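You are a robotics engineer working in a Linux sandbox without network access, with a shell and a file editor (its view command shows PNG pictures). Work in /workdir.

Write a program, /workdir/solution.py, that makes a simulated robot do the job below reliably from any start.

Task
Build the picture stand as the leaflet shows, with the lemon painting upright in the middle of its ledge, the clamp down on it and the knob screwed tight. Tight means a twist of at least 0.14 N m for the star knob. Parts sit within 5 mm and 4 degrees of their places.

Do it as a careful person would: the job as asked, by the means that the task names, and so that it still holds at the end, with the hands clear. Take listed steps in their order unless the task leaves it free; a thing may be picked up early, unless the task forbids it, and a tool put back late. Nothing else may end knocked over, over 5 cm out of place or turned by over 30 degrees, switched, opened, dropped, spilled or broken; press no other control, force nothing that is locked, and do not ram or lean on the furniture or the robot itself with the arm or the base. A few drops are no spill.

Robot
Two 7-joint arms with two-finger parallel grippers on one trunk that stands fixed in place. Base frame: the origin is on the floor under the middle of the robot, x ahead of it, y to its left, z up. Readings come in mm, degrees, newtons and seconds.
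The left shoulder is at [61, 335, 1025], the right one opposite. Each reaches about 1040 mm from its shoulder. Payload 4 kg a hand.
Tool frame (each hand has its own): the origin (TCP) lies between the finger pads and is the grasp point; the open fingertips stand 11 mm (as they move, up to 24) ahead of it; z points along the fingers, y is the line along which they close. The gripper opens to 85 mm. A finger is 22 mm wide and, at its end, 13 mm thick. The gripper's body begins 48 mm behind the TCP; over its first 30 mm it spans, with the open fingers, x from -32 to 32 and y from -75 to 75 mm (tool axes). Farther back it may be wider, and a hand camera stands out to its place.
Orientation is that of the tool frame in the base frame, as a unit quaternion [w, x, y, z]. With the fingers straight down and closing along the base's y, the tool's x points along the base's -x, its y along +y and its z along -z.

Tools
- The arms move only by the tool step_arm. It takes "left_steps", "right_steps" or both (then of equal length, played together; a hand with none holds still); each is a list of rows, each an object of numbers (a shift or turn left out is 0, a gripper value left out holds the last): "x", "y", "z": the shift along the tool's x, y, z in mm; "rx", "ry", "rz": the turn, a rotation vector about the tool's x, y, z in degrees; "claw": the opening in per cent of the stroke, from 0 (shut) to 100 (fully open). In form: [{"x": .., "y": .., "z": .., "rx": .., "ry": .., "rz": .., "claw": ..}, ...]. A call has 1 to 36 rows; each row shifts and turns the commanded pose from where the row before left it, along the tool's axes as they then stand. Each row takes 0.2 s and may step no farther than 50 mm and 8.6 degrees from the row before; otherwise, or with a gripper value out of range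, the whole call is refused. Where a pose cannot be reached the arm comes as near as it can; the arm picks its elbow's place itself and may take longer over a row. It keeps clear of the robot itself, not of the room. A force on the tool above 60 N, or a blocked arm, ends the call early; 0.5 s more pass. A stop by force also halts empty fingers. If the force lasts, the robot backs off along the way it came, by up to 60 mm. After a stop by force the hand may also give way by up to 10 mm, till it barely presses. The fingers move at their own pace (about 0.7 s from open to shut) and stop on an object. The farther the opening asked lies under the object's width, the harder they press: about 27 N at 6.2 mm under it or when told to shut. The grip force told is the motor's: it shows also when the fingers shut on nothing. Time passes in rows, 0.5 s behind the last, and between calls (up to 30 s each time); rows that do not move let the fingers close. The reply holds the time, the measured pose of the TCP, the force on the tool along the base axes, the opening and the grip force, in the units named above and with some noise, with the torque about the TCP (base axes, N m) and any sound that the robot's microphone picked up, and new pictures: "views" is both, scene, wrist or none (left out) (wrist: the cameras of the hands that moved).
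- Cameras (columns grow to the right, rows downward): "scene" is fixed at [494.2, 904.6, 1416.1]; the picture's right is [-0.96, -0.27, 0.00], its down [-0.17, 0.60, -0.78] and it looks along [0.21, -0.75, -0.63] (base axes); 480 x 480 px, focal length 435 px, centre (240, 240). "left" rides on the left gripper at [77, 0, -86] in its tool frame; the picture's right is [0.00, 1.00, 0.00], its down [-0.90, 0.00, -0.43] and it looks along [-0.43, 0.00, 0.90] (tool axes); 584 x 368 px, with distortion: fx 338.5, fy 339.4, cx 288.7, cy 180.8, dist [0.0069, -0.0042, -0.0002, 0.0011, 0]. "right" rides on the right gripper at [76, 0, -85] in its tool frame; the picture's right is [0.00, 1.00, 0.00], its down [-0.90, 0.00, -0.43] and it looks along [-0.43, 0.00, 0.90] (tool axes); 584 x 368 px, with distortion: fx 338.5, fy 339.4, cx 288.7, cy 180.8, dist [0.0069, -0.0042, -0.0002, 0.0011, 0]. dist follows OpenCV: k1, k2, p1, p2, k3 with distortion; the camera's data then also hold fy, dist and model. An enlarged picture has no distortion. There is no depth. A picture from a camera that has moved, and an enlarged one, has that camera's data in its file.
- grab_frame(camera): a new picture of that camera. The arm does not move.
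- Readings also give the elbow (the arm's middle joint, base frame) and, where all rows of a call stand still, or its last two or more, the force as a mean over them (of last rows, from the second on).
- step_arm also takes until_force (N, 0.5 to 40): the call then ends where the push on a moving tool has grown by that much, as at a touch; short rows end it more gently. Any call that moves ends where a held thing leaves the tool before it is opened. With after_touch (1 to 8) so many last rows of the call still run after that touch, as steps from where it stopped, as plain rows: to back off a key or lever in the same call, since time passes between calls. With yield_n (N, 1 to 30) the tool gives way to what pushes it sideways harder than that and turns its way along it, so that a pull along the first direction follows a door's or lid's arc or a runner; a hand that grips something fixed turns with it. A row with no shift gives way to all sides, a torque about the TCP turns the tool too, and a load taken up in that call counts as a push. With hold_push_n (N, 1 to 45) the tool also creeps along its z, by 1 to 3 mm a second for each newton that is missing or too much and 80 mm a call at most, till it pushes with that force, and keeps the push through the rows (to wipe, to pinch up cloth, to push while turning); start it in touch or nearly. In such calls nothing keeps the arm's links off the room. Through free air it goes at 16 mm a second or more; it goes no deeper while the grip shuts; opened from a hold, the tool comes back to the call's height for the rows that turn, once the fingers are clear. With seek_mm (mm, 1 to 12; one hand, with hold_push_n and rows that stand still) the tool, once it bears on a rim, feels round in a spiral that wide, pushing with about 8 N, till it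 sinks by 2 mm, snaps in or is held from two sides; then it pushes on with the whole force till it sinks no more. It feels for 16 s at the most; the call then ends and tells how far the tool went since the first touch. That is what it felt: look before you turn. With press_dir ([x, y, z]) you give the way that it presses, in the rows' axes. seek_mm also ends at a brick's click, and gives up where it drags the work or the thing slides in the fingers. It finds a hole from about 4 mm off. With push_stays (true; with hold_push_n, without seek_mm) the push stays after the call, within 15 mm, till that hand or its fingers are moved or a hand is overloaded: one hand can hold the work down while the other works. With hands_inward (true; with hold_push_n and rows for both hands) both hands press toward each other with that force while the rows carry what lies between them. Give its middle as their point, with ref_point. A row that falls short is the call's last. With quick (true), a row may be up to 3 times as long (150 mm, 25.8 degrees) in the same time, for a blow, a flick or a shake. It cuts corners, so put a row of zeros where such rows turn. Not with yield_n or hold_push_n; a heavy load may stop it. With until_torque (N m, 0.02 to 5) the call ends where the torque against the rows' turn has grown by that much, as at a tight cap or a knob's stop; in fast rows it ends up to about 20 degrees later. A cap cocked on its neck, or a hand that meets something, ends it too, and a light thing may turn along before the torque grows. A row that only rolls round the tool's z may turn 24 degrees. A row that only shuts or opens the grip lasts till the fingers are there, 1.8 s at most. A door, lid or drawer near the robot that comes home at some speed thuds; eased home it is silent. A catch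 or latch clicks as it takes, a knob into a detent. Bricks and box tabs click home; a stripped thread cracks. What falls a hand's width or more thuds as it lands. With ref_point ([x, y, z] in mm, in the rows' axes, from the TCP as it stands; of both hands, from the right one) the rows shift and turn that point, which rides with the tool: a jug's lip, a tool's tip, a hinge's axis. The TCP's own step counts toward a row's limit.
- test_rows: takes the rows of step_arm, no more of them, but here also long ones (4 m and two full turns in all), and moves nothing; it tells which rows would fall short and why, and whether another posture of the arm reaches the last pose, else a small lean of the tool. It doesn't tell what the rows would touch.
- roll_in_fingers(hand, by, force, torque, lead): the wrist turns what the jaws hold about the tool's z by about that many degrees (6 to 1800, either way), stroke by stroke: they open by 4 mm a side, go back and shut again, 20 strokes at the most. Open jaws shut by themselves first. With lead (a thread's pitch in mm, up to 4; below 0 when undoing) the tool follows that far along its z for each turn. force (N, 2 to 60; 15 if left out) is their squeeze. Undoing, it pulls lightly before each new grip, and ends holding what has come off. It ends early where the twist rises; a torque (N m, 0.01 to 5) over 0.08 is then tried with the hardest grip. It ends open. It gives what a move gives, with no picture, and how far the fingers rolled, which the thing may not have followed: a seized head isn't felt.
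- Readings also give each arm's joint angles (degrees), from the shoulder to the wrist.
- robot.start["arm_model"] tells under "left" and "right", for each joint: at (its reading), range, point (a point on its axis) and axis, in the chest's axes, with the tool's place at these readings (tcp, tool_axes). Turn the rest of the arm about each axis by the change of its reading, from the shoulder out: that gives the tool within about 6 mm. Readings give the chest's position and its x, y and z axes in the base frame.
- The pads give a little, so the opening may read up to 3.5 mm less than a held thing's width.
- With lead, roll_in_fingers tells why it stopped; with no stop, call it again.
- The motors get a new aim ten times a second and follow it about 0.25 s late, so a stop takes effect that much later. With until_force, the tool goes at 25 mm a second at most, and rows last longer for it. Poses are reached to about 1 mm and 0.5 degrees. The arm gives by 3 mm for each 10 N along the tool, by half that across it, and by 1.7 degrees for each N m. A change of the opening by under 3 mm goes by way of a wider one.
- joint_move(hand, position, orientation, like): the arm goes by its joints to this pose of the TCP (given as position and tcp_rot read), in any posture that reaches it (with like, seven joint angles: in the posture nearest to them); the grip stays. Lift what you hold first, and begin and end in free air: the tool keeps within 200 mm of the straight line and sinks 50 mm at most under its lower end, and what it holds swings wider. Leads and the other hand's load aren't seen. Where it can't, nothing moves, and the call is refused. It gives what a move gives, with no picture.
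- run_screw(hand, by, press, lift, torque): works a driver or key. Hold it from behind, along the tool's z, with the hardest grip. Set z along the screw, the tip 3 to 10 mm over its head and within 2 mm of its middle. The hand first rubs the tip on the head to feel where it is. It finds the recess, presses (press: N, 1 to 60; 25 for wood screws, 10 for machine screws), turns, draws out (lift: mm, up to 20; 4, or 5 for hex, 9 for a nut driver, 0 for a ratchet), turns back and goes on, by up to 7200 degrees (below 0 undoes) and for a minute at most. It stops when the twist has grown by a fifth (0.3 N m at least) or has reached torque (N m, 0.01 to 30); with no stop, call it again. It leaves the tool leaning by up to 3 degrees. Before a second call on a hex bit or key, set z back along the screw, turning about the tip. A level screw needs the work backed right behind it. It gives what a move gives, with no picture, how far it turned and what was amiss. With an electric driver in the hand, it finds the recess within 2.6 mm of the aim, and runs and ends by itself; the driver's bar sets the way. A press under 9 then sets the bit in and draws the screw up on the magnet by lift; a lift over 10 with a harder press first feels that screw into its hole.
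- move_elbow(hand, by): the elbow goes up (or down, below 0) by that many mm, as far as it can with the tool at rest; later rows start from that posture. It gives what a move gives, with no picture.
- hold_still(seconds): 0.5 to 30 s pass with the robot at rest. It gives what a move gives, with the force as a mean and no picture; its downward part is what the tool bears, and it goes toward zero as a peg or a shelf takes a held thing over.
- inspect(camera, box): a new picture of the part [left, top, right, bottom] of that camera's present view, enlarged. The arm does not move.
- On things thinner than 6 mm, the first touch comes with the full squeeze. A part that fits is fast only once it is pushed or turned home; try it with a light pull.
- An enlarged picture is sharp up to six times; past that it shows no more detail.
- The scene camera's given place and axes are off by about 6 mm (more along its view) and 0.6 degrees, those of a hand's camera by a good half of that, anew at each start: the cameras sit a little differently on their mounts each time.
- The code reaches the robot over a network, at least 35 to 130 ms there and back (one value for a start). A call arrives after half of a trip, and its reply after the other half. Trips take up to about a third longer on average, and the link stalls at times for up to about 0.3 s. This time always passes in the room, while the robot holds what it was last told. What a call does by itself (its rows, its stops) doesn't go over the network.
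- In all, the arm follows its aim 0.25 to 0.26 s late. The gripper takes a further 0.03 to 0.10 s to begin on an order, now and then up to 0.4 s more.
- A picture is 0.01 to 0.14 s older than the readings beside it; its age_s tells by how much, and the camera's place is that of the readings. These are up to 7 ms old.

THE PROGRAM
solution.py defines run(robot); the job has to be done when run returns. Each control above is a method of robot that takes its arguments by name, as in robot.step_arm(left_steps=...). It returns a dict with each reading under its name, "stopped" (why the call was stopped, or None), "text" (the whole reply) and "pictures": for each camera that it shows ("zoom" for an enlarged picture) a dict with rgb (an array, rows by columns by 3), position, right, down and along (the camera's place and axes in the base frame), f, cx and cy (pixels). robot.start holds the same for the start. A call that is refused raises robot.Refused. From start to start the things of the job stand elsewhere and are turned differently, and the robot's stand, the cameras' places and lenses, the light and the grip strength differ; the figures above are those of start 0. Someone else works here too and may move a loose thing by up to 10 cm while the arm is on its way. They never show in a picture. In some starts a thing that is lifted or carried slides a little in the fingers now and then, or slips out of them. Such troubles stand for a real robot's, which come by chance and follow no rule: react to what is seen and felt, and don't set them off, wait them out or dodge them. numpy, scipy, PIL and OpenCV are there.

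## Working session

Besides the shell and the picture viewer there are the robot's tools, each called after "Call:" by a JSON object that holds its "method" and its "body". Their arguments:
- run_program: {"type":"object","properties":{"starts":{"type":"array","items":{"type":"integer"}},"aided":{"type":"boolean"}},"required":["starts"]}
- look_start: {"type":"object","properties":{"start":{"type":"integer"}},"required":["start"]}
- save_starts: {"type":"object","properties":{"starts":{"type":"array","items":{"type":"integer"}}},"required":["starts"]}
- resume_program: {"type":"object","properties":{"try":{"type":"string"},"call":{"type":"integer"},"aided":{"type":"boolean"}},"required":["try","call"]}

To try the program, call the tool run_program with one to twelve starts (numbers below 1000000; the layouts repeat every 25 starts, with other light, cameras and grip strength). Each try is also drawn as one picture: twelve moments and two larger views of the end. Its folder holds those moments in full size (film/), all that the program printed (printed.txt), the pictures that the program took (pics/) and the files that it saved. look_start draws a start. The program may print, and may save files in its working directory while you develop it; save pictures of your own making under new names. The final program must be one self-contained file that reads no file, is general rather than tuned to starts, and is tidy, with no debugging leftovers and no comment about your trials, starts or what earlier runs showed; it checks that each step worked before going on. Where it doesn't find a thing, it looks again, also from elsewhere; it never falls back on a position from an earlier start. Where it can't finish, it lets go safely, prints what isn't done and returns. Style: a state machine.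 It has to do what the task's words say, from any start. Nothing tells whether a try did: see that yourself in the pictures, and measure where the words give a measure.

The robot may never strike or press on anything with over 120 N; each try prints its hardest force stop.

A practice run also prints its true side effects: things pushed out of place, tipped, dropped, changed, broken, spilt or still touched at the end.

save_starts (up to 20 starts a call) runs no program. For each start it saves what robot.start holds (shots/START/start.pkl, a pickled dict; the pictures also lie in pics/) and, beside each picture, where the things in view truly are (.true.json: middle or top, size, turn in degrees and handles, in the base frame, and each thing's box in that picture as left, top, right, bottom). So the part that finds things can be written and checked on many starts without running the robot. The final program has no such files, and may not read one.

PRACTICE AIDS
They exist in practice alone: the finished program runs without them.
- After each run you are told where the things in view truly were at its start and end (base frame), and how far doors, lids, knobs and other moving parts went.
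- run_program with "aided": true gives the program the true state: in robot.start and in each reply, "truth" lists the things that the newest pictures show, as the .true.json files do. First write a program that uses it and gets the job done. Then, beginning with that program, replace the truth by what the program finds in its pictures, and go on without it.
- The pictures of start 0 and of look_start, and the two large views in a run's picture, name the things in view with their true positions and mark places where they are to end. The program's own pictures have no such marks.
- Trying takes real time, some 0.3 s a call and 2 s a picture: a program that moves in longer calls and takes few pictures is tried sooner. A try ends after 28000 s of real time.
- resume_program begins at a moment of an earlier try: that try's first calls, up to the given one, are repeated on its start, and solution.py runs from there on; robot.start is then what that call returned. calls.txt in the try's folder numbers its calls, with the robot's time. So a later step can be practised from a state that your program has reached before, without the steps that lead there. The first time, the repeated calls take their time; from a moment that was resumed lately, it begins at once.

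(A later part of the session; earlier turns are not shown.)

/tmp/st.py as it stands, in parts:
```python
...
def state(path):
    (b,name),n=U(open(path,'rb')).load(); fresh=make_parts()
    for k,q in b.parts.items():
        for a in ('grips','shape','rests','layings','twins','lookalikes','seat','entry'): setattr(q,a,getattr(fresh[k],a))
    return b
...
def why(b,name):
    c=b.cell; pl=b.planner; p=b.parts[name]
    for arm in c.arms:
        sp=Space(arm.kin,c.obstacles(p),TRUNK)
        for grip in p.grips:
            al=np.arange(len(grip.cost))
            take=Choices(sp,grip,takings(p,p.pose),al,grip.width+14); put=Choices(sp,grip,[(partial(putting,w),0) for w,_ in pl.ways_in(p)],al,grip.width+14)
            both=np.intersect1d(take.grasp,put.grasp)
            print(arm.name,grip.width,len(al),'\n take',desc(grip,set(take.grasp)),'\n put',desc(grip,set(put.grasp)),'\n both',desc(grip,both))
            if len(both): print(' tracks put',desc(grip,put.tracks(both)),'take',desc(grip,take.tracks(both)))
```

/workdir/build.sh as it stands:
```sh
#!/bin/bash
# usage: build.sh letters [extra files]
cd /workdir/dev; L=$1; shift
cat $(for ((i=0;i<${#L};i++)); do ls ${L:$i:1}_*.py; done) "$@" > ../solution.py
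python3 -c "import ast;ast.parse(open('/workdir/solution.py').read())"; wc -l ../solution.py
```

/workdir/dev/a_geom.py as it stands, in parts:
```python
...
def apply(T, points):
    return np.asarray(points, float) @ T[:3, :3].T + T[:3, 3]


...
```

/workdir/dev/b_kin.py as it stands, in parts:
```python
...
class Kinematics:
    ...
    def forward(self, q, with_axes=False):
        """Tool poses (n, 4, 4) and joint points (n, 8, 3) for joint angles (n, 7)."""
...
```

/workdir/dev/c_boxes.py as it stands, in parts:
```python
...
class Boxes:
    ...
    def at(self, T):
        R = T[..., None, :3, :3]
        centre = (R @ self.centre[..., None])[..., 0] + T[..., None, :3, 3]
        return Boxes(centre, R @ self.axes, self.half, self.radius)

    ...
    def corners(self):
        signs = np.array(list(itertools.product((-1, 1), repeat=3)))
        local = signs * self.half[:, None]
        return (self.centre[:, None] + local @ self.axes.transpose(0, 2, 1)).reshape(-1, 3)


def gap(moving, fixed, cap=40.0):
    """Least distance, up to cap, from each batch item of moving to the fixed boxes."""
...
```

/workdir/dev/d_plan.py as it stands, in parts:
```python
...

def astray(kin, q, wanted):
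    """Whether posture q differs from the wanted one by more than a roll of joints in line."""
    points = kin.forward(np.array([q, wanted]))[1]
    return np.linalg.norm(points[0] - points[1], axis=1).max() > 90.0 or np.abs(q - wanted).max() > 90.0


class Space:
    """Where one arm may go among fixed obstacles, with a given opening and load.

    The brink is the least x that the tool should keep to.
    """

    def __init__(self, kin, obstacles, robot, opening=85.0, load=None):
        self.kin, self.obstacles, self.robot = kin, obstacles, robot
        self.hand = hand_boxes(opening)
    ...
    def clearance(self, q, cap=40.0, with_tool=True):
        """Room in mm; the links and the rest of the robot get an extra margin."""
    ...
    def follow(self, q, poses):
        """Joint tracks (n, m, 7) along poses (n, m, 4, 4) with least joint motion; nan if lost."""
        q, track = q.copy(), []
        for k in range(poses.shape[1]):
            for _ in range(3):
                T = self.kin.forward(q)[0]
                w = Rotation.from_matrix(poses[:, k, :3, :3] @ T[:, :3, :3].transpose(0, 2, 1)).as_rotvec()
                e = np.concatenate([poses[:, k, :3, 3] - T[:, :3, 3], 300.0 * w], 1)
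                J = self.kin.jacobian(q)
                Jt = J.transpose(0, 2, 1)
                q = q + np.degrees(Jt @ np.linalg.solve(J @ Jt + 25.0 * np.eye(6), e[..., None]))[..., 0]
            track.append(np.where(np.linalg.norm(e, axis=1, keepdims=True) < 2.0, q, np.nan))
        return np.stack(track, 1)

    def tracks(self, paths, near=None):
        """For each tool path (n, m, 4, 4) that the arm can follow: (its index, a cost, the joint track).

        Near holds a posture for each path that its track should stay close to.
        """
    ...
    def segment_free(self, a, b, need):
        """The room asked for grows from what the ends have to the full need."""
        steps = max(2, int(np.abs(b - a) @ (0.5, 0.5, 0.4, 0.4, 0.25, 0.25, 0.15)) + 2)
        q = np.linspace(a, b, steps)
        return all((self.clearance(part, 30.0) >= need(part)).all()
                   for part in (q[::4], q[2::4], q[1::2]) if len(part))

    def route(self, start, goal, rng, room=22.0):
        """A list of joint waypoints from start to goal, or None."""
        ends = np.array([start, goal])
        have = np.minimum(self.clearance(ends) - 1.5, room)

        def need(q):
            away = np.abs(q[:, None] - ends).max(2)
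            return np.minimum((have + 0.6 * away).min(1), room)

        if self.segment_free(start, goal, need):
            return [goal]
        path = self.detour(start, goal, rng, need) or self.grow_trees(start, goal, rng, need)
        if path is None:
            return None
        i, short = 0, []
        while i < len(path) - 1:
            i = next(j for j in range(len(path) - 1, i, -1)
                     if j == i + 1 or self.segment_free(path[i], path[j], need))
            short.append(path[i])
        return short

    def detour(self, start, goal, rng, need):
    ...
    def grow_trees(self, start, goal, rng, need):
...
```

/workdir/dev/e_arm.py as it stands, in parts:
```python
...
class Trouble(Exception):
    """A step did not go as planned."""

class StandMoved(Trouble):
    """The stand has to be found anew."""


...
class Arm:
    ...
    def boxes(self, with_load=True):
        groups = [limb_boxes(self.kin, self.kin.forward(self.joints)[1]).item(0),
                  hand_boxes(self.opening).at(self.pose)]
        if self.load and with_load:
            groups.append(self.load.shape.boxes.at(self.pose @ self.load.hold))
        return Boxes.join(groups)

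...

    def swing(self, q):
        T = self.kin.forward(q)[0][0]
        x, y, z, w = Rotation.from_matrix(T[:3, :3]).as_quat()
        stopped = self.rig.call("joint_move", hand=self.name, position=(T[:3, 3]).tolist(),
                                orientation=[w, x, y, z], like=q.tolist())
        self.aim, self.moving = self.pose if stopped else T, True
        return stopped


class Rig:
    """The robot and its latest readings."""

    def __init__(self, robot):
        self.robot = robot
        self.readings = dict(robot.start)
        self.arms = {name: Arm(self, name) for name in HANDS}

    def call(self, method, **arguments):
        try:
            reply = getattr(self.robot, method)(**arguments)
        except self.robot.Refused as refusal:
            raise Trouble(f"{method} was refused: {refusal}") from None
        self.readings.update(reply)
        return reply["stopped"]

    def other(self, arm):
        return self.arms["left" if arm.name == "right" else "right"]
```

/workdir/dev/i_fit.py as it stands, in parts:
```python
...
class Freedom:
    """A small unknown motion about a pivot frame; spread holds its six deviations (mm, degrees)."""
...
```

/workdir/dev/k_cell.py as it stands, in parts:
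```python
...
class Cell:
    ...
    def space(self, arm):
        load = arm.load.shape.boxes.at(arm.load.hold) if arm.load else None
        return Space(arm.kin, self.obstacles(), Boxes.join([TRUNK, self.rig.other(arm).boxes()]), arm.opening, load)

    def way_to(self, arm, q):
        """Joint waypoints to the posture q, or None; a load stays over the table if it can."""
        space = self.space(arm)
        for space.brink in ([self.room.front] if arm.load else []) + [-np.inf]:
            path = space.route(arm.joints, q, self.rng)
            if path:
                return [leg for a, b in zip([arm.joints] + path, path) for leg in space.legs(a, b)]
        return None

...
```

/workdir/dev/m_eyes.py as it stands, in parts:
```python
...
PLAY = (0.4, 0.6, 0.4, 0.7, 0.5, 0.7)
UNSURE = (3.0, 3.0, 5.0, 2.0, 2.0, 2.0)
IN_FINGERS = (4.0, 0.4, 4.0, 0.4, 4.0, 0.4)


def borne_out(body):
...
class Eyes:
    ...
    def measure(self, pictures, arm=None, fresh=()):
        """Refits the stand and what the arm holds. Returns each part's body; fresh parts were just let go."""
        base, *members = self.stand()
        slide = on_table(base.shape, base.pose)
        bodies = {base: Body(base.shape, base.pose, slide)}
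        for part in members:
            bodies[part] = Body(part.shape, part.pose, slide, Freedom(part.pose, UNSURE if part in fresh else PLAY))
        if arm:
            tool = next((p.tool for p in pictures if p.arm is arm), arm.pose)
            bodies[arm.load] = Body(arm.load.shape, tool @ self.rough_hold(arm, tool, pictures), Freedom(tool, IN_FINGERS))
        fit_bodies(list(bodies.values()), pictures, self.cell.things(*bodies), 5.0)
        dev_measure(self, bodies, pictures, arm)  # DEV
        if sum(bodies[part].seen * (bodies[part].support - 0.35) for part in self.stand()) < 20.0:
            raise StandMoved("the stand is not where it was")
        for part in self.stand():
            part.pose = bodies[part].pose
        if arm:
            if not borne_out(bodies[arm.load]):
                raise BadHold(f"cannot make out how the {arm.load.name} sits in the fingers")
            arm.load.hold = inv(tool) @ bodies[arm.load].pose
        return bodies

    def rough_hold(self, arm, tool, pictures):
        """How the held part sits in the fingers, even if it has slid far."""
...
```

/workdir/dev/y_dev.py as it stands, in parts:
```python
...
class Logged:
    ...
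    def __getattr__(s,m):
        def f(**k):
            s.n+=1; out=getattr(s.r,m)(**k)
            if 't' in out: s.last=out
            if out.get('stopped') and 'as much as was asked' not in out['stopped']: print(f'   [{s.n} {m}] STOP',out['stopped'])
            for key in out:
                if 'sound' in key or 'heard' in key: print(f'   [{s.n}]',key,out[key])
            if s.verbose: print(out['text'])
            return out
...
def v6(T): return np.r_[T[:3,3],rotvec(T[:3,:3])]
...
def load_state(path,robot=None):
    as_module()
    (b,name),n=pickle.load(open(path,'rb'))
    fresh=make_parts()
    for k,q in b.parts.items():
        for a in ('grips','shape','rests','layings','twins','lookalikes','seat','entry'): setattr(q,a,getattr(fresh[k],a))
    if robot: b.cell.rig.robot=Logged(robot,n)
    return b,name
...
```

Call:
{"method": "run_program", "body": {"starts": [10,1], "aided": true}}

```text
start 10: the program ran to its end; ended at 1486 s after 1283 calls; force stops 0; side effects: teasel post is still touched; picture: runs/014_start10/film.png
truly, at the start (base frame, mm): stand base middle [628.0, 52.0, 766.0], turned -92.0 degrees; long mast middle [690.0, 250.0, 747.0], turned -90.0 degrees; side post middle [646.0, 303.0, 748.0], turned -96.0 degrees; side post middle [640.0, 353.0, 748.0], turned -88.0 degrees; canvas ledge middle [573.0, -278.0, 758.0], turned -79.0 degrees; top rail middle [641.0, 487.0, 749.0], turned -136.0 degrees; lemon painting middle [811.0, -231.0, 826.0], turned -85.0 degrees; canvas clamp middle [806.0, 63.0, 769.0], turned 39.0 degrees; star knob middle [588.0, -129.0, 761.0], turned 154.0 degrees; knob block middle [695.0, -295.0, 749.0], turned -90.0 degrees
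truly, at the end (base frame, mm): stand base middle [627.0, 52.0, 766.0], turned -93.0 degrees; long mast middle [631.0, 52.0, 900.0], turned -93.0 degrees; side post middle [620.0, -38.0, 882.0], turned -97.0 degrees; side post middle [640.0, 353.0, 748.0], turned -88.0 degrees; canvas ledge middle [573.0, -278.0, 758.0], turned -79.0 degrees; top rail middle [641.0, 487.0, 749.0], turned -136.0 degrees; lemon painting middle [811.0, -231.0, 826.0], turned -85.0 degrees; canvas clamp middle [806.0, 63.0, 769.0], turned 39.0 degrees; star knob middle [588.0, -129.0, 761.0], turned 154.0 degrees; knob block middle [695.0, -295.0, 749.0], turned -90.0 degrees; painting rest middle [811.0, -231.0, 751.0], turned -85.0 degrees
 -0.1 -0.1]; mast 819 0.90 0.90 [-0.2 -0.1 0.3 -1.  0.  1.3]; HELD right post 690 0.69 0.64 d[ 0.1 0. -0.1 0.1 -0.  0. ] at[-0.  0.4 35.5 -0.1 0.2 -0.7]
    at right post 27.4 True [ 1.2 -0.9  0. ]
Trouble: the right post does not go home
[1202] t=1401 cpu=163 recover
[1204] t=1404 cpu=164 search
[1204] t=1404 cpu=164 choose_way
[1204] t=1404 cpu=164 carry
    [1207] base 0.65 [ 0.4 -0.  0. ]; mast 456 0.94 0.94 [-0.3 0.  0.3 -1. -0.1 1.5]
[1208] t=1408 cpu=164 insert
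    [1212] base 0.68 [-0.2 0.1 0. ]; mast 921 0.92 0.92 [-0.2 -0.1 0.3 -1.  0.  1.2]; HELD right post 607 0.71 0.66 d[-0.1 -0.  0. -0.4 -0.  0.1] at[-0.4 0.1 60.2 -0.1 0.2 -0.5]
    [1217] base 0.72 [-0. -0.2 0. ]; mast 827 0.91 0.91 [-0.4 -0.1 0.3 -1. -0.  1.2]; HELD right post 662 0.71 0.63 d[ 0.8 -0. -0.1 -0.1 -0. -0.1] at[ 0.1 -0.1 37.2 -0.2 -0.1 0. ]
    at right post 28.1 True [ 0.4 -0.1 -0.2]
    [1225] base 0.72 [ 0.2 0.2 -0. ]; mast 833 0.91 0.90 [-0.4 -0.1 0.3 -1. -0.  1.2]; HELD right post 675 0.71 0.64 d[-0.6 -0. -0. -0. -0.  0.1] at[-0.6 -0.5 36.4 0.  0.1 -0.3]
    at right post 27.6 True [-0.3  0.3  0.5]
    [1235] base 0.71 [-0.1 -0.  0. ]; mast 841 0.91 0.90 [-0.3 -0.1 0.3 -1.  0.  1.2]; HELD right post 677 0.70 0.61 d[-0.1 -0.  0.1 0.1 -0.1 -0. ] at[-0.3 -2.3 36.7 -0.3 0.2 -0.1]
    at right post 27.6 True [0.  0.7 0.4]
    [1243] base 0.73 [ 0. -0. -0.]; mast 825 0.87 0.87 [-0.3 -0.1 0.3 -1.  0.  1.3]; HELD right post 661 0.66 0.62 d[-0.1 -0.  0.1 0. -0. -0. ] at[ 0.3 1.3 36.4 0.2 -0.  0. ]
    at right post 28.4 True [0.  0.7 0.6]
    [1255] base 0.72 [-0. 0. -0.]; mast 829 0.91 0.90 [-0.3 -0.1 0.3 -1.  0.  1.2]; HELD right post 663 0.71 0.64 d[ 0.1 0. -0.1 -0.1 -0.1 -0. ] at[ 0.9 0. 37.2 -0.  0.1 0.1]
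    at right post 27.4 True [-0.2  0.4  0.9]
    [1263] base 0.72 [-0.1 0. -0. ]; mast 835 0.91 0.91 [-0.3 -0.1 0.3 -1. -0.  1.2]; HELD right post 667 0.71 0.64 d[-0.1 0. -0.  0.  0.1 0. ] at[-1.3 -0.6 36. -0.2 -0.1 0.2]
    at right post 27.3 True [-0.3 -0.1  0.5]
    [1271] base 0.72 [-0. -0. 0.]; mast 840 0.91 0.90 [-0.3 -0.1 0.3 -1. -0.  1.2]; HELD right post 664 0.71 0.64 d[ 0.1 0.  0.1 -0.2 -0.  0. ] at[-0.6 -0.3 36.4 -0.1 0.1 0.7]
    at right post 26.2 True [ 1.7 -1.2 -2. ]
    [1280] base 0.73 [ 0.  0.1 -0. ]; mast 821 0.91 0.90 [-0.3 -0.1 0.3 -1. -0.  1.2]; HELD right post 698 0.71 0.63 d[ 0.  0. -0.  0. -0.1 0.1] at[ 0.2 -1. 35.1 -0.3 -0.1 -1. ]
    at right post 27.7 True [0.1 0.  0.1]
Trouble: the right post does not go home
[1283] t=1486 cpu=170 give_up
GIVE UP

start 1: the program ran to its end; ended at 248 s after 142 calls; force stops 0; side effects: teasel mast is still touched; picture: runs/014_start1/film.png
truly, at the start (base frame, mm): stand base middle [690.0, 91.0, 766.0], turned -26.0 degrees; long mast middle [695.0, 286.0, 747.0], turned -85.0 degrees; side post middle [640.0, 341.0, 748.0], turned -88.0 degrees; side post middle [637.0, 435.0, 748.0], turned -101.0 degrees; canvas ledge middle [596.0, -228.0, 758.0], turned -84.0 degrees; top rail middle [638.0, 534.0, 749.0], turned -4.0 degrees; lemon painting middle [828.0, -186.0, 826.0], turned -87.0 degrees; canvas clamp middle [695.0, -134.0, 769.0], turned -34.0 degrees; star knob middle [713.0, -346.0, 761.0], turned 102.0 degrees; knob block middle [695.0, -245.0, 749.0], turned -90.0 degrees; painting rest middle [828.0, -186.0, 751.0], turned -87.0 degrees
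truly, at the end (base frame, mm): stand base middle [625.0, 67.0, 766.0], turned -83.0 degrees; long mast middle [847.0, 407.0, 1044.0], turned -29.0 degrees; side post middle [640.0, 341.0, 748.0], turned -88.0 degrees; side post middle [637.0, 435.0, 748.0], turned -101.0 degrees; canvas ledge middle [596.0, -228.0, 758.0], turned -84.0 degrees; top rail middle [638.0, 534.0, 749.0], turned -4.0 degrees; lemon painting middle [828.0, -186.0, 826.0], turned -87.0 degrees; canvas clamp middle [695.0, -134.0, 769.0], turned -34.0 degrees; knob block middle [695.0, -245.0, 749.0], turned -90.0 degrees; painting rest middle [828.0, -186.0, 751.0], turned -87.0 degrees; leaflet middle [1020.0, 264.0, 873.0], turned -85.0 degrees
=67 choose_way
[83] t=194 cpu=67 carry
    [86] base 0.76 [-0. 0. -0.]
Trouble: joint_move was refused: it found no way there; nothing moved
[87] t=197 cpu=68 recover
[88] t=199 cpu=68 search
[88] t=199 cpu=68 choose_way
[88] t=199 cpu=68 carry
    [91] base 0.76 [ 0.1 0.1 -0. ]
Trouble: joint_move was refused: it found no way there; nothing moved
[92] t=202 cpu=69 recover
[93] t=203 cpu=69 search
[93] t=203 cpu=69 choose_way
[93] t=203 cpu=69 carry
    [96] base 0.76 [-0.2 -0.2 0. ]
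Trouble: joint_move was refused: it found no way there; nothing moved
[97] t=206 cpu=70 recover
[98] t=208 cpu=70 search
[98] t=208 cpu=70 choose_way
[98] t=208 cpu=70 carry
    [101] base 0.77 [-0.1 -0. -0. ]
Trouble: joint_move was refused: it found no way there; nothing moved
[102] t=211 cpu=71 recover
[103] t=213 cpu=71 search
[103] t=213 cpu=71 choose_way
[103] t=213 cpu=71 carry
    [106] base 0.76 [ 0.1 -0.  0. ]
Trouble: joint_move was refused: it found no way there; nothing moved
[107] t=215 cpu=72 recover
[108] t=217 cpu=72 search
[108] t=217 cpu=72 choose_way
[108] t=217 cpu=72 carry
    [111] base 0.77 [-0.1 0.  0. ]
Trouble: joint_move was refused: it found no way there; nothing moved
[112] t=220 cpu=73 recover
[113] t=222 cpu=73 search
[113] t=222 cpu=73 choose_way
[113] t=222 cpu=73 carry
    [116] base 0.77 [ 0. -0. 0.]
Trouble: joint_move was refused: it found no way there; nothing moved
[117] t=225 cpu=74 recover
[118] t=227 cpu=74 search
[118] t=227 cpu=74 choose_way
[118] t=227 cpu=74 carry
    [121] base 0.77 [-0. -0. -0.]
Trouble: joint_move was refused: it found no way there; nothing moved
[122] t=230 cpu=75 recover
[123] t=231 cpu=75 search
[123] t=231 cpu=75 choose_way
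[123] t=231 cpu=75 carry
    [126] base 0.77 [ 0. -0. 0.]
Trouble: joint_move was refused: it found no way there; nothing moved
[127] t=234 cpu=76 recover
[128] t=236 cpu=76 search
[128] t=236 cpu=76 choose_way
[128] t=236 cpu=76 carry
    [131] base 0.77 [ 0. 0. -0.]
Trouble: joint_move was refused: it found no way there; nothing moved
[132] t=239 cpu=77 recover
[133] t=241 cpu=77 search
[133] t=241 cpu=77 choose_way
[133] t=241 cpu=77 carry
    [136] base 0.77 [ 0. -0. 0.]
Trouble: joint_move was refused: it found no way there; nothing moved
[137] t=243 cpu=77 recover
[138] t=245 cpu=77 search
[138] t=245 cpu=77 choose_way
[138] t=245 cpu=77 carry
    [141] base 0.76 [-0.1 0. -0. ]
Trouble: joint_move was refused: it found no way there; nothing moved
[142] t=247 cpu=78 give_up
GIVE UP
```

```bash
cd /workdir; head -90 runs/014_start10/printed.txt | cut -c1-220; echo; sed -n 12,60p runs/014_start1/printed.txt | cut -c1-220
```

```text
[0] t=0 cpu=5 survey
table -0.15299232877424945 0.3124228581264217 [ 4.12  0.56  1.09  0.07  0.15  0.26  2.75 -2.41  1.68 -0.14 -0.33  0.17 -0.  ]
    base [0.81]
    painting [0.85]
    ledge [0.84]
    mast [0.84, 0.77]
    rail [0.88]
    right post [0.79, 0.78, 0.63, 0.64, 0.65]
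    left post [0.78, 0.64]
    clamp [0.71]
    knob [0.69]
    block [0.71]
[33] t=74 cpu=30 search
[33] t=74 cpu=30 choose_site
site [628.  52.] -92 278 []
site [630.  55.] -90 307 []
site [612.  55.] -90 306 []
site [625.  55.] -83 299 []
site [645.  55.] -87 301 []
site [618.  51.] -97 323 []
[33] t=74 cpu=56 choose_move
[33] t=74 cpu=57 take mast left cost 37 w 28 grasp [  0. -18. 100.] [0. 1. 0.] fits
    [36] confirm mast 408 0.94 0.91 [-0.5  0.   1.1  0.   0.  -0. ]
    [38] confirm mast 374 0.93 0.93 [ 0.  0.  0.  0. -0. -0.]
    [40] confirm mast 275 0.88 0.88 [0.1 0.  0.  0.  0.  0. ]
[44] t=125 cpu=57 carry
    [47] base 0.70 [-0.1 0.3 -0.1]
[49] t=139 cpu=58 insert
    [53] base 0.71 [-0.2 0.1 -0. ]; HELD mast 630 0.81 0.72 d[ 0.6 -0.  0.  0.9 -0.4 0.1] at[ 0.1 -0.9 60.5 -0.4 -0.  1.1]
    [58] base 0.73 [ 0. -0. 0.]; HELD mast 693 0.78 0.65 d[ 0.1 0.1 -0.2 0.1 -0.1 -0. ] at[ 0.1 0.5 36.7 0.2 0.1 -0.2]
    at mast 26.5 True [0.3 0.7 0. ]
    [66] base 0.73 [-0. -0.2 0. ]; HELD mast 698 0.78 0.65 d[-0.1 0.  0.2 -0. -0.1 -0. ] at[ 0.6 -0.2 34.9 -0.3 -0.2 -0.2]
    at mast 26.2 True [0.6 0.2 0.6]
    [74] base 0.73 [ 0.  0.1 -0. ]; HELD mast 692 0.78 0.64 d[ 0.  0. -0.1 0.1 -0. -0. ] at[ 0.4 -1.3 35.8 0.1 0.1 -0.1]
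    at mast 26.1 True [ 1.4 -0.5 -0.8]
    [83] base 0.73 [-0.2 -0.6 -0.1]; HELD mast 701 0.78 0.65 d[-0.2 0. -0. -0.1 -0.1 -0.1] at[ 0.6 2.3 34.7 -0.1 -0.4 0.2]
    at mast 27.4 True [-0.4 -0.5  0.8]
    [95] base 0.73 [-0.1 -0. -0. ]; HELD mast 693 0.78 0.65 d[ 0.3 0.  0.1 0. -0.  0. ] at[ 1.9 -0.2 36.2 0.1 0.  0. ]
    at mast 28.6 True [0.6 0.4 0.9]
    [103] base 0.73 [ 0.1 -0.  0. ]; HELD mast 692 0.78 0.65 d[ 0. -0. -0.  0. -0.1 0. ] at[-1.2 0.3 36.4 0.  0.  0. ]
    at mast 26.5 True [-0.8 -1.4  0.1]
    [113] base 0.73 [-0.1 0.1 -0. ]; HELD mast 696 0.79 0.65 d[-0.4 -0. -0.2 -0.1 -0.1 0. ] at[-0.2 -0.5 35.8 -0.1 -0.2 1. ]
    at mast 0.3 False [-0.6  0.4  5.5]
    [120] base 0.73 [-0. -0. 0.]; HELD mast 582 0.79 0.61 d[-0.  0.  0.2 -0.1 -0.1 -0.1] at[-0.  0.3 0.3 0.1 0.1 1.1]
    [126] base 0.74 [0.2 0.1 0. ]; mast 676 0.79 0.66 [-0.6 -0.2 0.3 -1.  0.1 1.4]
    seated mast 0.7 1.7
[126] t=220 cpu=64 choose_move
[126] t=220 cpu=64 take right post left cost 19 w 20 grasp [  0. -19.  85.] [0. 1. 0.] fits
    [133] confirm right post 389 0.75 0.74 [-0.3  0.   0.4  0.  -0.1 -0. ]
    [135] confirm right post 389 0.74 0.73 [ 0.3  0.  -0.   0.   0.  -0. ]
    [137] confirm right post 294 0.73 0.65 [-0.1  0.   0.  -0.  -0.  -0. ]
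[140] t=252 cpu=65 carry
    [143] base 0.67 [-0. -0. -0.]; mast 456 0.86 0.86 [-0.6 -0.  0.3 -1.1 0.2 1.8]
[146] t=265 cpu=67 insert
    [150] base 0.68 [-0.3 0.3 -0. ]; mast 952 0.92 0.91 [-0.5 -0.1 0.3 -1.  0.  1.2]; HELD right post 602 0.68 0.64 d[ 0.8 -0.2 -0.2 0.9 0.  0. ] at[-0.1 -0.3 61.2 -0. -0.2 0.8]
    [155] base 0.72 [ 0.1 -0.1 0. ]; mast 856 0.91 0.91 [-0.5 -0.1 0.3 -1. -0.  1.2]; HELD right post 659 0.68 0.62 d[ 0.1 0.1 -0.1 0.7 -0.2 -0. ] at[-0.4 -0.4 37.5 -0.2 -0.1 0.7]
    at right post 26.6 True [0.  0.4 0.3]
    [164] base 0.73 [ 0.1 0. -0. ]; mast 840 0.89 0.89 [-0.5 -0.1 0.3 -1. -0.  1.3]; HELD right post 664 0.67 0.62 d[-0.1 0.1 -0.1 0.3 -0.1 0. ] at[ 0.2 0.5 35.8 0.  0.1 0.6]
    at right post 27.1 True [-0.9 -0.3  0.9]
    [172] base 0.72 [ 0. -0.1 0. ]; mast 845 0.92 0.90 [-0.5 -0.1 0.3 -1.  0.  1.3]; HELD right post 661 0.70 0.63 d[0. 0.1 0.2 0.2 0.1 0. ] at[ 0.2 -1. 36.6 0.1 -0.1 -0.1]
    at right post 27.1 True [1.5 0.6 0.7]
    [180] base 0.72 [-0.1 -0.1 0. ]; mast 818 0.85 0.84 [-0.6 -0.2 0.3 -1. -0.  1.4]; HELD right post 667 0.63 0.61 d[ 0.2 0.1 -0.2 0.2 -0.  0. ] at[ 0.5 1.1 35.8 -0.2 0. -0.1]
    at right post 27.5 True [0.  0.4 1. ]
    [189] base 0.73 [ 0.1 0.1 -0. ]; mast 834 0.92 0.91 [-0.6 -0.1 0.3 -1.  0.  1.3]; HELD right post 661 0.70 0.63 d[-0.2 0.1 0.1 0.1 -0.1 -0.1] at[ 1.1 -0.4 36.3 0.1 0.  0.1]
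    at right post 28.5 True [0.7 0.6 0.9]
    [197] base 0.72 [-0. -0. 0.]; mast 839 0.90 0.90 [-0.5 -0.1 0.3 -1. -0.  1.3]; HELD right post 667 0.69 0.63 d[ 0.1 -0.  0.1 0.1 -0.1 -0. ] at[-1.5 -0.6 36.5 -0.4 0.1 0.3]
    at right post 27.4 True [ 0.1 -0.5  1.4]
    [205] base 0.73 [-0.1 0.1 -0. ]; mast 845 0.91 0.91 [-0.5 -0.1 0.3 -1. -0.  1.3]; HELD right post 665 0.71 0.64 d[ 0.2 -0. -0.2 -0.2 -0.1 0.1] at[-0.9 -0.5 36.2 -0.2 0.2 1.2]
    at right post 24.4 True [-0.3  0.7 -2.6]
    [216] base 0.72 [0.9 0.5 0.2]; mast 821 0.90 0.89 [-0.5 -0.1 0.3 -1.  0.7 1.3]; HELD right post 693 0.69 0.63 d[ 0.  0.  0.1 0.1 -0.  0. ] at[-0.7 -1. 33.1 -0.2 0.1 -1. ]
    at right post 27.6 True [ 0.5 -0.4  0.3]
Trouble: the right post does not go home
[220] t=342 cpu=72 recover
[222] t=345 cpu=72 search
[222] t=345 cpu=72 choose_way
[222] t=345 cpu=72 carry
    [225] base 0.64 [-0.8 0.2 0.1]; mast 456 0.86 0.84 [-0.5 -0.3 0.3 -0.9 0.5 1.7]
[226] t=349 cpu=72 insert
    [230] base 0.69 [ 0.7 -0. -0. ]; mast 934 0.91 0.90 [-0.5 -0.1 0.3 -1.  0.7 1.1]; HELD right post 611 0.71 0.65 d[-0.2 -0.  0.2 -0.3 -0.  0. ] at[ 0.2 -0.7 60. -0. -0. -0.3]
    [234] base 0.72 [ 0. -0.1 0. ]; mast 835 0.90 0.90 [-0.5 -0.1 0.3 -1.  0.7 1.2]; HELD right post 661 0.69 0.63 d[ 0.2 0. -0.1 0. -0. -0.1] at[ 0.4 -0.2 36.9 -0. -0.1 -0.2]
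    at right post 27.7 True [-0.1 -0.5  1.2]
    [242] base 0.71 [-0.  0.1 -0. ]; mast 837 0.87 0.86 [-0.5 -0.1 0.3 -1.  0.7 1.3]; HELD right post 664 0.66 0.62 d[-0.2 0.  0.  0. -0.1 0. ] at[-0.6 0.1 36.6 -0.1 0.2 0.1]
    at right post 27.4 True [ 0.4 -0.9  0.5]
    [252] base 0.71 [-0. -0.1 0. ]; mast 841 0.91 0.90 [-0.5 -0.1 0.3 -1.  0.6 1.2]; HELD right post 660 0.70 0.62 d[ 0.1 0.1 -0.1 -0.1 -0.  0. ] at[ 0.8 -2. 36.6 0.1 0.1 -0.3]
    at right post 27.4 True [ 0.6 -0.5  1. ]
    [262] base 0.73 [ 0.1 0. -0. ]; mast 825 0.81 0.80 [-0.6 -0.1 0.3 -1.  0.6 1.5]; HELD right post 667 0.60 0.56 d[-0.1 -0. -0.2 0.2 -0.  0.1] at[ 0.1 1.4 36.5 0.1 -0.1 0.1]
    at right post 27.8 True [0.5 1.  1.3]
    [271] base 0.72 [ 0. -0. -0.]; mast 826 0.87 0.86 [-0.6 -0.2 0.3 -1.  0.5 1.3]; HELD right post 661 0.67 0.63 d[ 0.2 0.  0.1 -0.1 -0.1 0. ] at[ 1.3 0.6 36.7 -0. -0.1 0.1]
    at right post 28.6 True [ 0.2 -0.2  1.1]
    [280] base 0.71 [ 0. -0. 0.]; mast 838 0.87 0.86 [-0.6 -0.1 0.3 -1.  0.4 1.3]; HELD right post 667 0.66 0.63 d[-0.1 -0.  0.3 -0. -0.  0.1] at[-2.4 -0.2 36.3 -0.1 0.3 0.3]

    block [0.77]
[32] t=73 cpu=32 search
[32] t=73 cpu=32 choose_site
site [630.  75.] -90 350 []
site [612.  75.] -90 347 []
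site [625.  67.] -83 309 []
site [645.  75.] -87 333 []
site [618.  83.] -97 369 []
[32] t=73 cpu=57 choose_move
[32] t=73 cpu=57 take base left cost 4 w 52 grasp [ -2. -28.  39.] [ 0.3 -0.2 -0.9] [625.  67.]
    [35] confirm base 960 0.77 0.76 [ 0.4 -0.1 -0.   0.   0.  -0. ]
    [37] confirm base 550 0.81 0.72 [ 0.5 -0.1  0.   0.  -0.   0. ]
    [39] confirm base 407 0.84 0.84 [ 0.1 -0.2  0.   0.   0.   0. ]
[43] t=121 cpu=57 carry
[46] t=131 cpu=58 set_down
    [59] confirm base 2712 0.7 0.63 [-0.2  0.3 -0.  -0.   0.   0.2]
[59] t=153 cpu=65 search
[59] t=153 cpu=65 choose_move
[59] t=153 cpu=65 take mast left cost 20 w 28 grasp [  0. -18. 100.] [0. 1. 0.] fits
    [62] confirm mast 402 0.91 0.9 [0.2 0.  0.4 0.  0.  0. ]
    [64] confirm mast 403 0.91 0.9 [-0.1  0.  -0.   0.   0.   0. ]
    [66] confirm mast 291 0.89 0.89 [0.3 0.  0.  0.  0.  0. ]
[70] t=171 cpu=65 carry
    [74] base 0.80 [0.3 0. 0.1]
Trouble: joint_move was refused: it found no way there; nothing moved
[77] t=188 cpu=66 recover
[78] t=190 cpu=66 search
[78] t=190 cpu=66 choose_way
[78] t=190 cpu=66 carry
    [81] base 0.76 [-0.  0.2 -0. ]
Trouble: joint_move was refused: it found no way there; nothing moved
[82] t=192 cpu=67 recover
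[83] t=194 cpu=67 search
[83] t=194 cpu=67 choose_way
[83] t=194 cpu=67 carry
    [86] base 0.76 [-0. 0. -0.]
Trouble: joint_move was refused: it found no way there; nothing moved
[87] t=197 cpu=68 recover
[88] t=199 cpu=68 search
[88] t=199 cpu=68 choose_way
[88] t=199 cpu=68 carry
    [91] base 0.76 [ 0.1 0.1 -0. ]
Trouble: joint_move was refused: it found no way there; nothing moved
[92] t=202 cpu=69 recover
[93] t=203 cpu=69 search
[93] t=203 cpu=69 choose_way
[93] t=203 cpu=69 carry
    [96] base 0.76 [-0.2 -0.2 0. ]
Trouble: joint_move was refused: it found no way there; nothing moved
```

View /workdir/runs/014_start10/film.png

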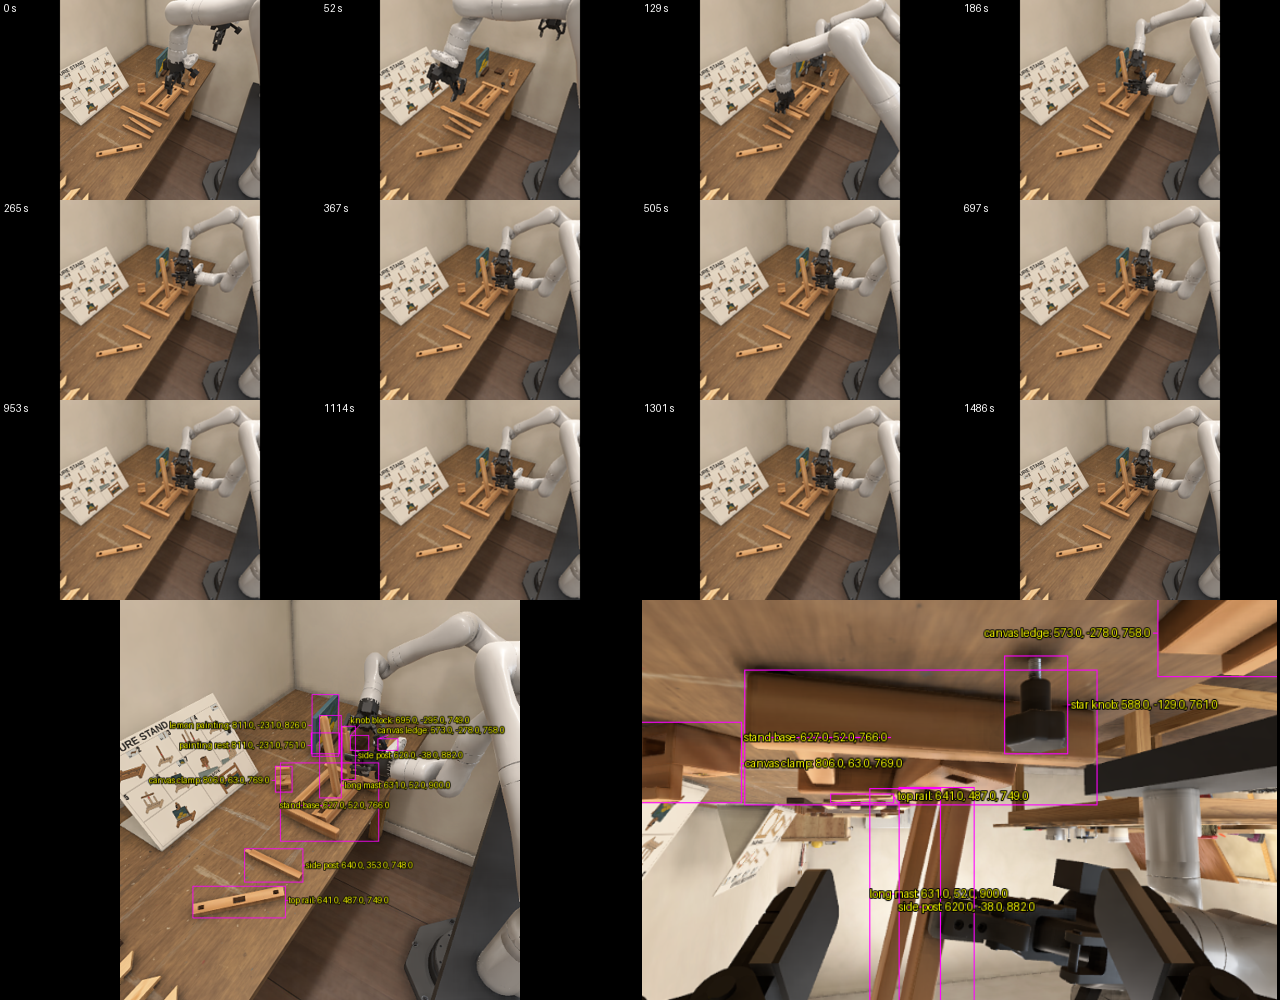

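```bash
cd /workdir; ls runs/014_start1 | grep s_ | head -30; sed -i 's/Choices(sp,grip,takings/Choices(sp,grip.poses,grip.width,takings/; s/Choices(sp,grip,\[/Choices(sp,grip.poses,grip.width,[/' /tmp/st.py; cat > /tmp/a.py <<'E'
exec(open('/tmp/st.py').read())
b=state('/workdir/runs/014_start1/s_carry_70.pkl'); arm=b.plan.arm
print('start',arm.joints, 'goal',b.plan.put_track[0])
b=state('/workdir/runs/014_start1/s_carry_78.pkl'); arm=b.plan.arm; c=b.cell
print(arm.joints,v6(arm.pose),b.plan.put_track[0],c.rig.other(arm).joints,v6(c.rig.other(arm).pose))
w=c.way_to(arm,b.plan.put_track[0]); sp=c.space(arm)
for a,q in zip([arm.joints]+w,w):
    qq=np.linspace(a,q,9); print(q,v6(arm.kin.forward(q)[0][0]),sp.clearance(qq,100.).round())
    T,pts=arm.kin.forward(qq); print('   ',T[:,:3,3].round().tolist())
E
python3 /tmp/a.py; sed -n 68,80p runs/014_start1/calls.txt
```

```text
s_carry_103.pkl
s_carry_108.pkl
s_carry_113.pkl
s_carry_118.pkl
s_carry_123.pkl
s_carry_128.pkl
s_carry_133.pkl
s_carry_138.pkl
s_carry_43.pkl
s_carry_70.pkl
s_carry_78.pkl
s_carry_83.pkl
s_carry_88.pkl
s_carry_93.pkl
s_carry_98.pkl
s_choose_move_32.pkl
s_choose_move_59.pkl
s_choose_site_32.pkl
s_choose_way_103.pkl
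s_choose_way_108.pkl
s_choose_way_113.pkl
s_choose_way_118.pkl
s_choose_way_123.pkl
s_choose_way_128.pkl
s_choose_way_133.pkl
s_choose_way_138.pkl
s_choose_way_78.pkl
s_choose_way_83.pkl
s_choose_way_88.pkl
s_choose_way_93.pkl
start [ 4.9 49.1  0.5 70.3 -0.2 60.5 -9.5] goal [ 50.01  50.88  -0.   116.82 -60.09 -71.58  10.89]
[ 10.4  35.4  16.4  87.6 -80.2   0.9   0.9] [ 828.5   361.5  1039.7   107.06   84.55   65.64] [ 50.08  50.9   -0.   116.67 -60.29 -71.55  11.01] [  2.4  60.3  -0.9  62.9 -52.2  75.8  -3.8] [ 638.8   -60.1   870.1  -127.72   26.53   25.08]
[ 50.08  50.9   -0.   116.67 -60.29 -71.55  11.01] [ 612.38   65.26  918.95 -136.15   -8.69 -110.25] [100. 100. 100.  84.  52.  42.  38.  31.  32.]
    [[828.0, 363.0, 1039.0], [811.0, 326.0, 996.0], [789.0, 290.0, 962.0], [764.0, 255.0, 936.0], [737.0, 221.0, 920.0], [709.0, 185.0, 911.0], [680.0, 147.0, 908.0], [648.0, 107.0, 912.0], [612.0, 65.0, 919.0]]
68 167.3 s step_arm
69 169.7 s step_arm
70 171.2 s step_arm
71 176.2 s joint_move
72 180.6 s joint_move
73 181.9 s hold_still
74 182.0 s grab_frame
75 185.2 s joint_move
76 188.1 s joint_move
77 189.6 s hold_still
78 190.9 s joint_move
79 192.2 s hold_still
80 192.3 s grab_frame
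```

```bash
cd /workdir/dev; cat > t_exp3.py <<'E'
def run(robot):
    b,name=load_state('/workdir/runs/014_start1/s_carry_78.pkl',robot); c=b.cell; arm=b.plan.arm
    c.rig.readings.update(robot.start)
    goal=b.plan.put_track[0]; eye=c.rig.other(arm)
    for k in range(10):
        a=arm.joints
        for share in (1.0,0.75,0.5,0.25,0.1):
            q=a+share*(goal-a)
            try:
                print(share,q,arm.swing(q),arm.joints,'gap to other',gap(arm.boxes().at(np.eye(4)[None]),eye.boxes(),200.)); break
            except Trouble as e: print(share,e)
        if np.abs(arm.joints-goal).max()<25: break
E
cd ..; ./build.sh abcdefghijklmno y_dev.py t_exp3.py
```

```text
2583 ../solution.py
```

Call:
{"method": "resume_program", "body": {"try": "runs/014_start1", "call": 78, "aided": true}}

```text
start 1: the program ran to its end; ended at 196 s after 4 calls; force stops 0; side effects: teasel mast is still touched; picture: runs/015_start1/film.png
truly, at the start (base frame, mm): stand base middle [690.0, 91.0, 766.0], turned -26.0 degrees; long mast middle [695.0, 286.0, 747.0], turned -85.0 degrees; side post middle [640.0, 341.0, 748.0], turned -88.0 degrees; side post middle [637.0, 435.0, 748.0], turned -101.0 degrees; canvas ledge middle [596.0, -228.0, 758.0], turned -84.0 degrees; top rail middle [638.0, 534.0, 749.0], turned -4.0 degrees; lemon painting middle [828.0, -186.0, 826.0], turned -87.0 degrees; canvas clamp middle [695.0, -134.0, 769.0], turned -34.0 degrees; star knob middle [713.0, -346.0, 761.0], turned 102.0 degrees; knob block middle [695.0, -245.0, 749.0], turned -90.0 degrees; painting rest middle [828.0, -186.0, 751.0], turned -87.0 degrees
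truly, at the end (base frame, mm): stand base middle [625.0, 67.0, 766.0], turned -83.0 degrees; long mast middle [640.0, 68.0, 959.0], turned -83.0 degrees; side post middle [640.0, 341.0, 748.0], turned -88.0 degrees; side post middle [637.0, 435.0, 748.0], turned -101.0 degrees; canvas ledge middle [596.0, -228.0, 758.0], turned -84.0 degrees; top rail middle [638.0, 534.0, 749.0], turned -4.0 degrees; lemon painting middle [828.0, -186.0, 826.0], turned -87.0 degrees; canvas clamp middle [695.0, -134.0, 769.0], turned -34.0 degrees; knob block middle [695.0, -245.0, 749.0], turned -90.0 degrees; painting rest middle [828.0, -186.0, 751.0], turned -87.0 degrees
1.0 joint_move was refused: it found no way there; nothing moved
0.75 joint_move was refused: it found no way there; nothing moved
0.5 [ 31.29  43.3    9.95 102.09 -70.59 -34.37   5.66] None [ 32.4  43.4  11.6 102.2 -70.7 -33.4   4.9] gap to other [161.92]
1.0 [ 50.08  50.9   -0.   116.67 -60.29 -71.55  11.01] None [ 51.1  51.    1.4 116.7 -60.4 -70.9  10.5] gap to other [58.92]
```

```bash
cd /workdir/dev; python3 - <<'E'
def sub(p,a,b,n=1):
    s=open(p).read(); assert s.count(a)>=1,(p,a); open(p,'w').write(s.replace(a,b,n))
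sub('m_eyes.py','''IN_FINGERS = (4.0, 0.4, 4.0, 0.4, 4.0, 0.4)

''','''

def telling(shape, T=np.eye(4)):
    """From 0 to 1 for each axis: how well a turn about it shows in the shape at the pose T."""
    extent = np.ptp(apply(T, shape.boxes.corners()), axis=0)
    return np.minimum((extent @ extent - extent ** 2) / 170.0 ** 2, 1.0)


def in_fingers(part, tool):
    """The freedom of a held part: it slides and turns between the pads, and hardly otherwise."""
    about_x, _, about_z = 0.3 * telling(part.shape, part.hold)
    return Freedom(tool, (4.0, 0.12, 4.0, about_x, 4.0, about_z))


def in_stand(part, spread):
    return Freedom(part.pose, np.r_[np.ones(3), telling(part.shape) ** 0.75] * spread)

''')
sub('m_eyes.py','Freedom(part.pose, UNSURE if part in fresh else PLAY)','in_stand(part, UNSURE if part in fresh else PLAY)')
sub('m_eyes.py','self.rough_hold(arm, tool, pictures), Freedom(tool, IN_FINGERS))','self.rough_hold(arm, tool, pictures),\n                                    in_fingers(arm.load, tool))')
sub('m_eyes.py','Freedom(tool, IN_FINGERS)','in_fingers(part, tool)')
sub('k_cell.py','''    def way_to(self, arm, q):''','''    def way_to(self, arm, q, straight=True):''')
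sub('k_cell.py','space.route(arm.joints, q, self.rng)','space.route(arm.joints, q, self.rng, straight)')
sub('k_cell.py','''        for _ in range(3):
            way = self.way_to(arm, q)
            if way is None:
                return False
            for leg in way:
                stopped = arm.swing(leg)
                if stopped:
                    raise Trouble(f"the {arm.name} arm was stopped on its way: {stopped}")
                if np.abs(arm.joints - leg).max() > 25.0 and astray(arm.kin, arm.joints, leg):
                    break
            else:
                return True
        return False
''','''        for attempt in range(5):
            way = self.way_to(arm, q, attempt < 2)
            if way is None:
                return False
            if all(arm.swing(leg) for leg in way):
                return True
        return False
''')
sub('d_plan.py','def route(self, start, goal, rng, room=22.0):','def route(self, start, goal, rng, straight=True, room=22.0):')
sub('d_plan.py','''        if self.segment_free(start, goal, need):
            return [goal]
        path = self.detour(start, goal, rng, need) or self.grow_trees(start, goal, rng, need)
        if path is None:
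            return None
''','''        if straight and self.segment_free(start, goal, need):
            return [goal]
        path = self.detour(start, goal, rng, need) or self.grow_trees(start, goal, rng, need)
        if path is None or len(path) == 3:
            return path and path[1:]
''')
s=open('d_plan.py').read(); a=s.index('def astray('); b=s.index('class Space:'); open('d_plan.py','w').write(s[:a]+s[b:])
s=open('e_arm.py').read(); a=s.index('    def swing('); b=s.index('class Rig:')
open('e_arm.py','w').write(s[:a]+'''    def swing(self, q, halvings=3):
        """Goes by the joints to the posture q, in shorter legs if refused; tells whether it got there."""
        T = self.kin.forward(q)[0][0]
        x, y, z, w = Rotation.from_matrix(T[:3, :3]).as_quat()
        try:
            stopped = self.rig.call("joint_move", hand=self.name, position=T[:3, 3].tolist(),
                                    orientation=[w, x, y, z], like=q.tolist())
        except Refusal:
            return halvings > 0 and all(self.swing(leg, halvings - 1) for leg in ((self.joints + q) / 2, q))
        self.aim, self.moving = self.pose if stopped else T, True
        if stopped:
            raise Trouble(f"the {self.name} arm was stopped on its way: {stopped}")
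        points = self.kin.forward(np.array([self.joints, q]))[1]
        return np.linalg.norm(points[0] - points[1], axis=1).max() < 90.0 and np.abs(self.joints - q).max() < 90.0


'''+s[b:])
sub('e_arm.py','raise Trouble(f"{method} was refused','raise Refusal(f"{method} was refused')
sub('e_arm.py','class StandMoved(','''class Refusal(Trouble):
    """The robot refused a call."""


class StandMoved(''')
sub('y_dev.py','''def run(robot):
    if os.path.exists('/workdir/dev/RESUME') and 'arm_model' not in robot.start or robot.start['t']>0:
        b,name=load_state(open('/workdir/dev/RESUME').read().strip(),robot)''','''def run(robot):
    global PATIENCE
    PATIENCE=int(open('/workdir/dev/PATIENCE').read())
    if robot.start['t']>0:
        b,name=load_state(open('/workdir/dev/RESUME').read().strip(),robot); b.troubles=[t for t in b.troubles[-1:] if name=='recover']; b.cell.rig.readings.update(robot.start)''')
sub('y_dev.py',"s.n+=1; out=getattr(s.r,m)(**k)","""try: out=getattr(s.r,m)(**k); s.n+=1
            except s.Refused as e: print(f'   [{s.n} {m}] REFUSED',e); raise""")
E
echo 1 > PATIENCE; echo /workdir/runs/014_start10/s_insert_146.pkl > RESUME; cd ..; ./build.sh abcdefghijklmno y_dev.py; sed -n 140,148p runs/014_start10/calls.txt; grep -c . runs/014_start1/calls.txt
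```

```text
2589 ../solution.py
140 251.6 s step_arm
141 253.7 s joint_move
142 255.1 s hold_still
143 255.2 s grab_frame
144 259.6 s joint_move
145 262.4 s joint_move
146 265.2 s joint_move
147 266.6 s hold_still
148 266.7 s grab_frame
128
```

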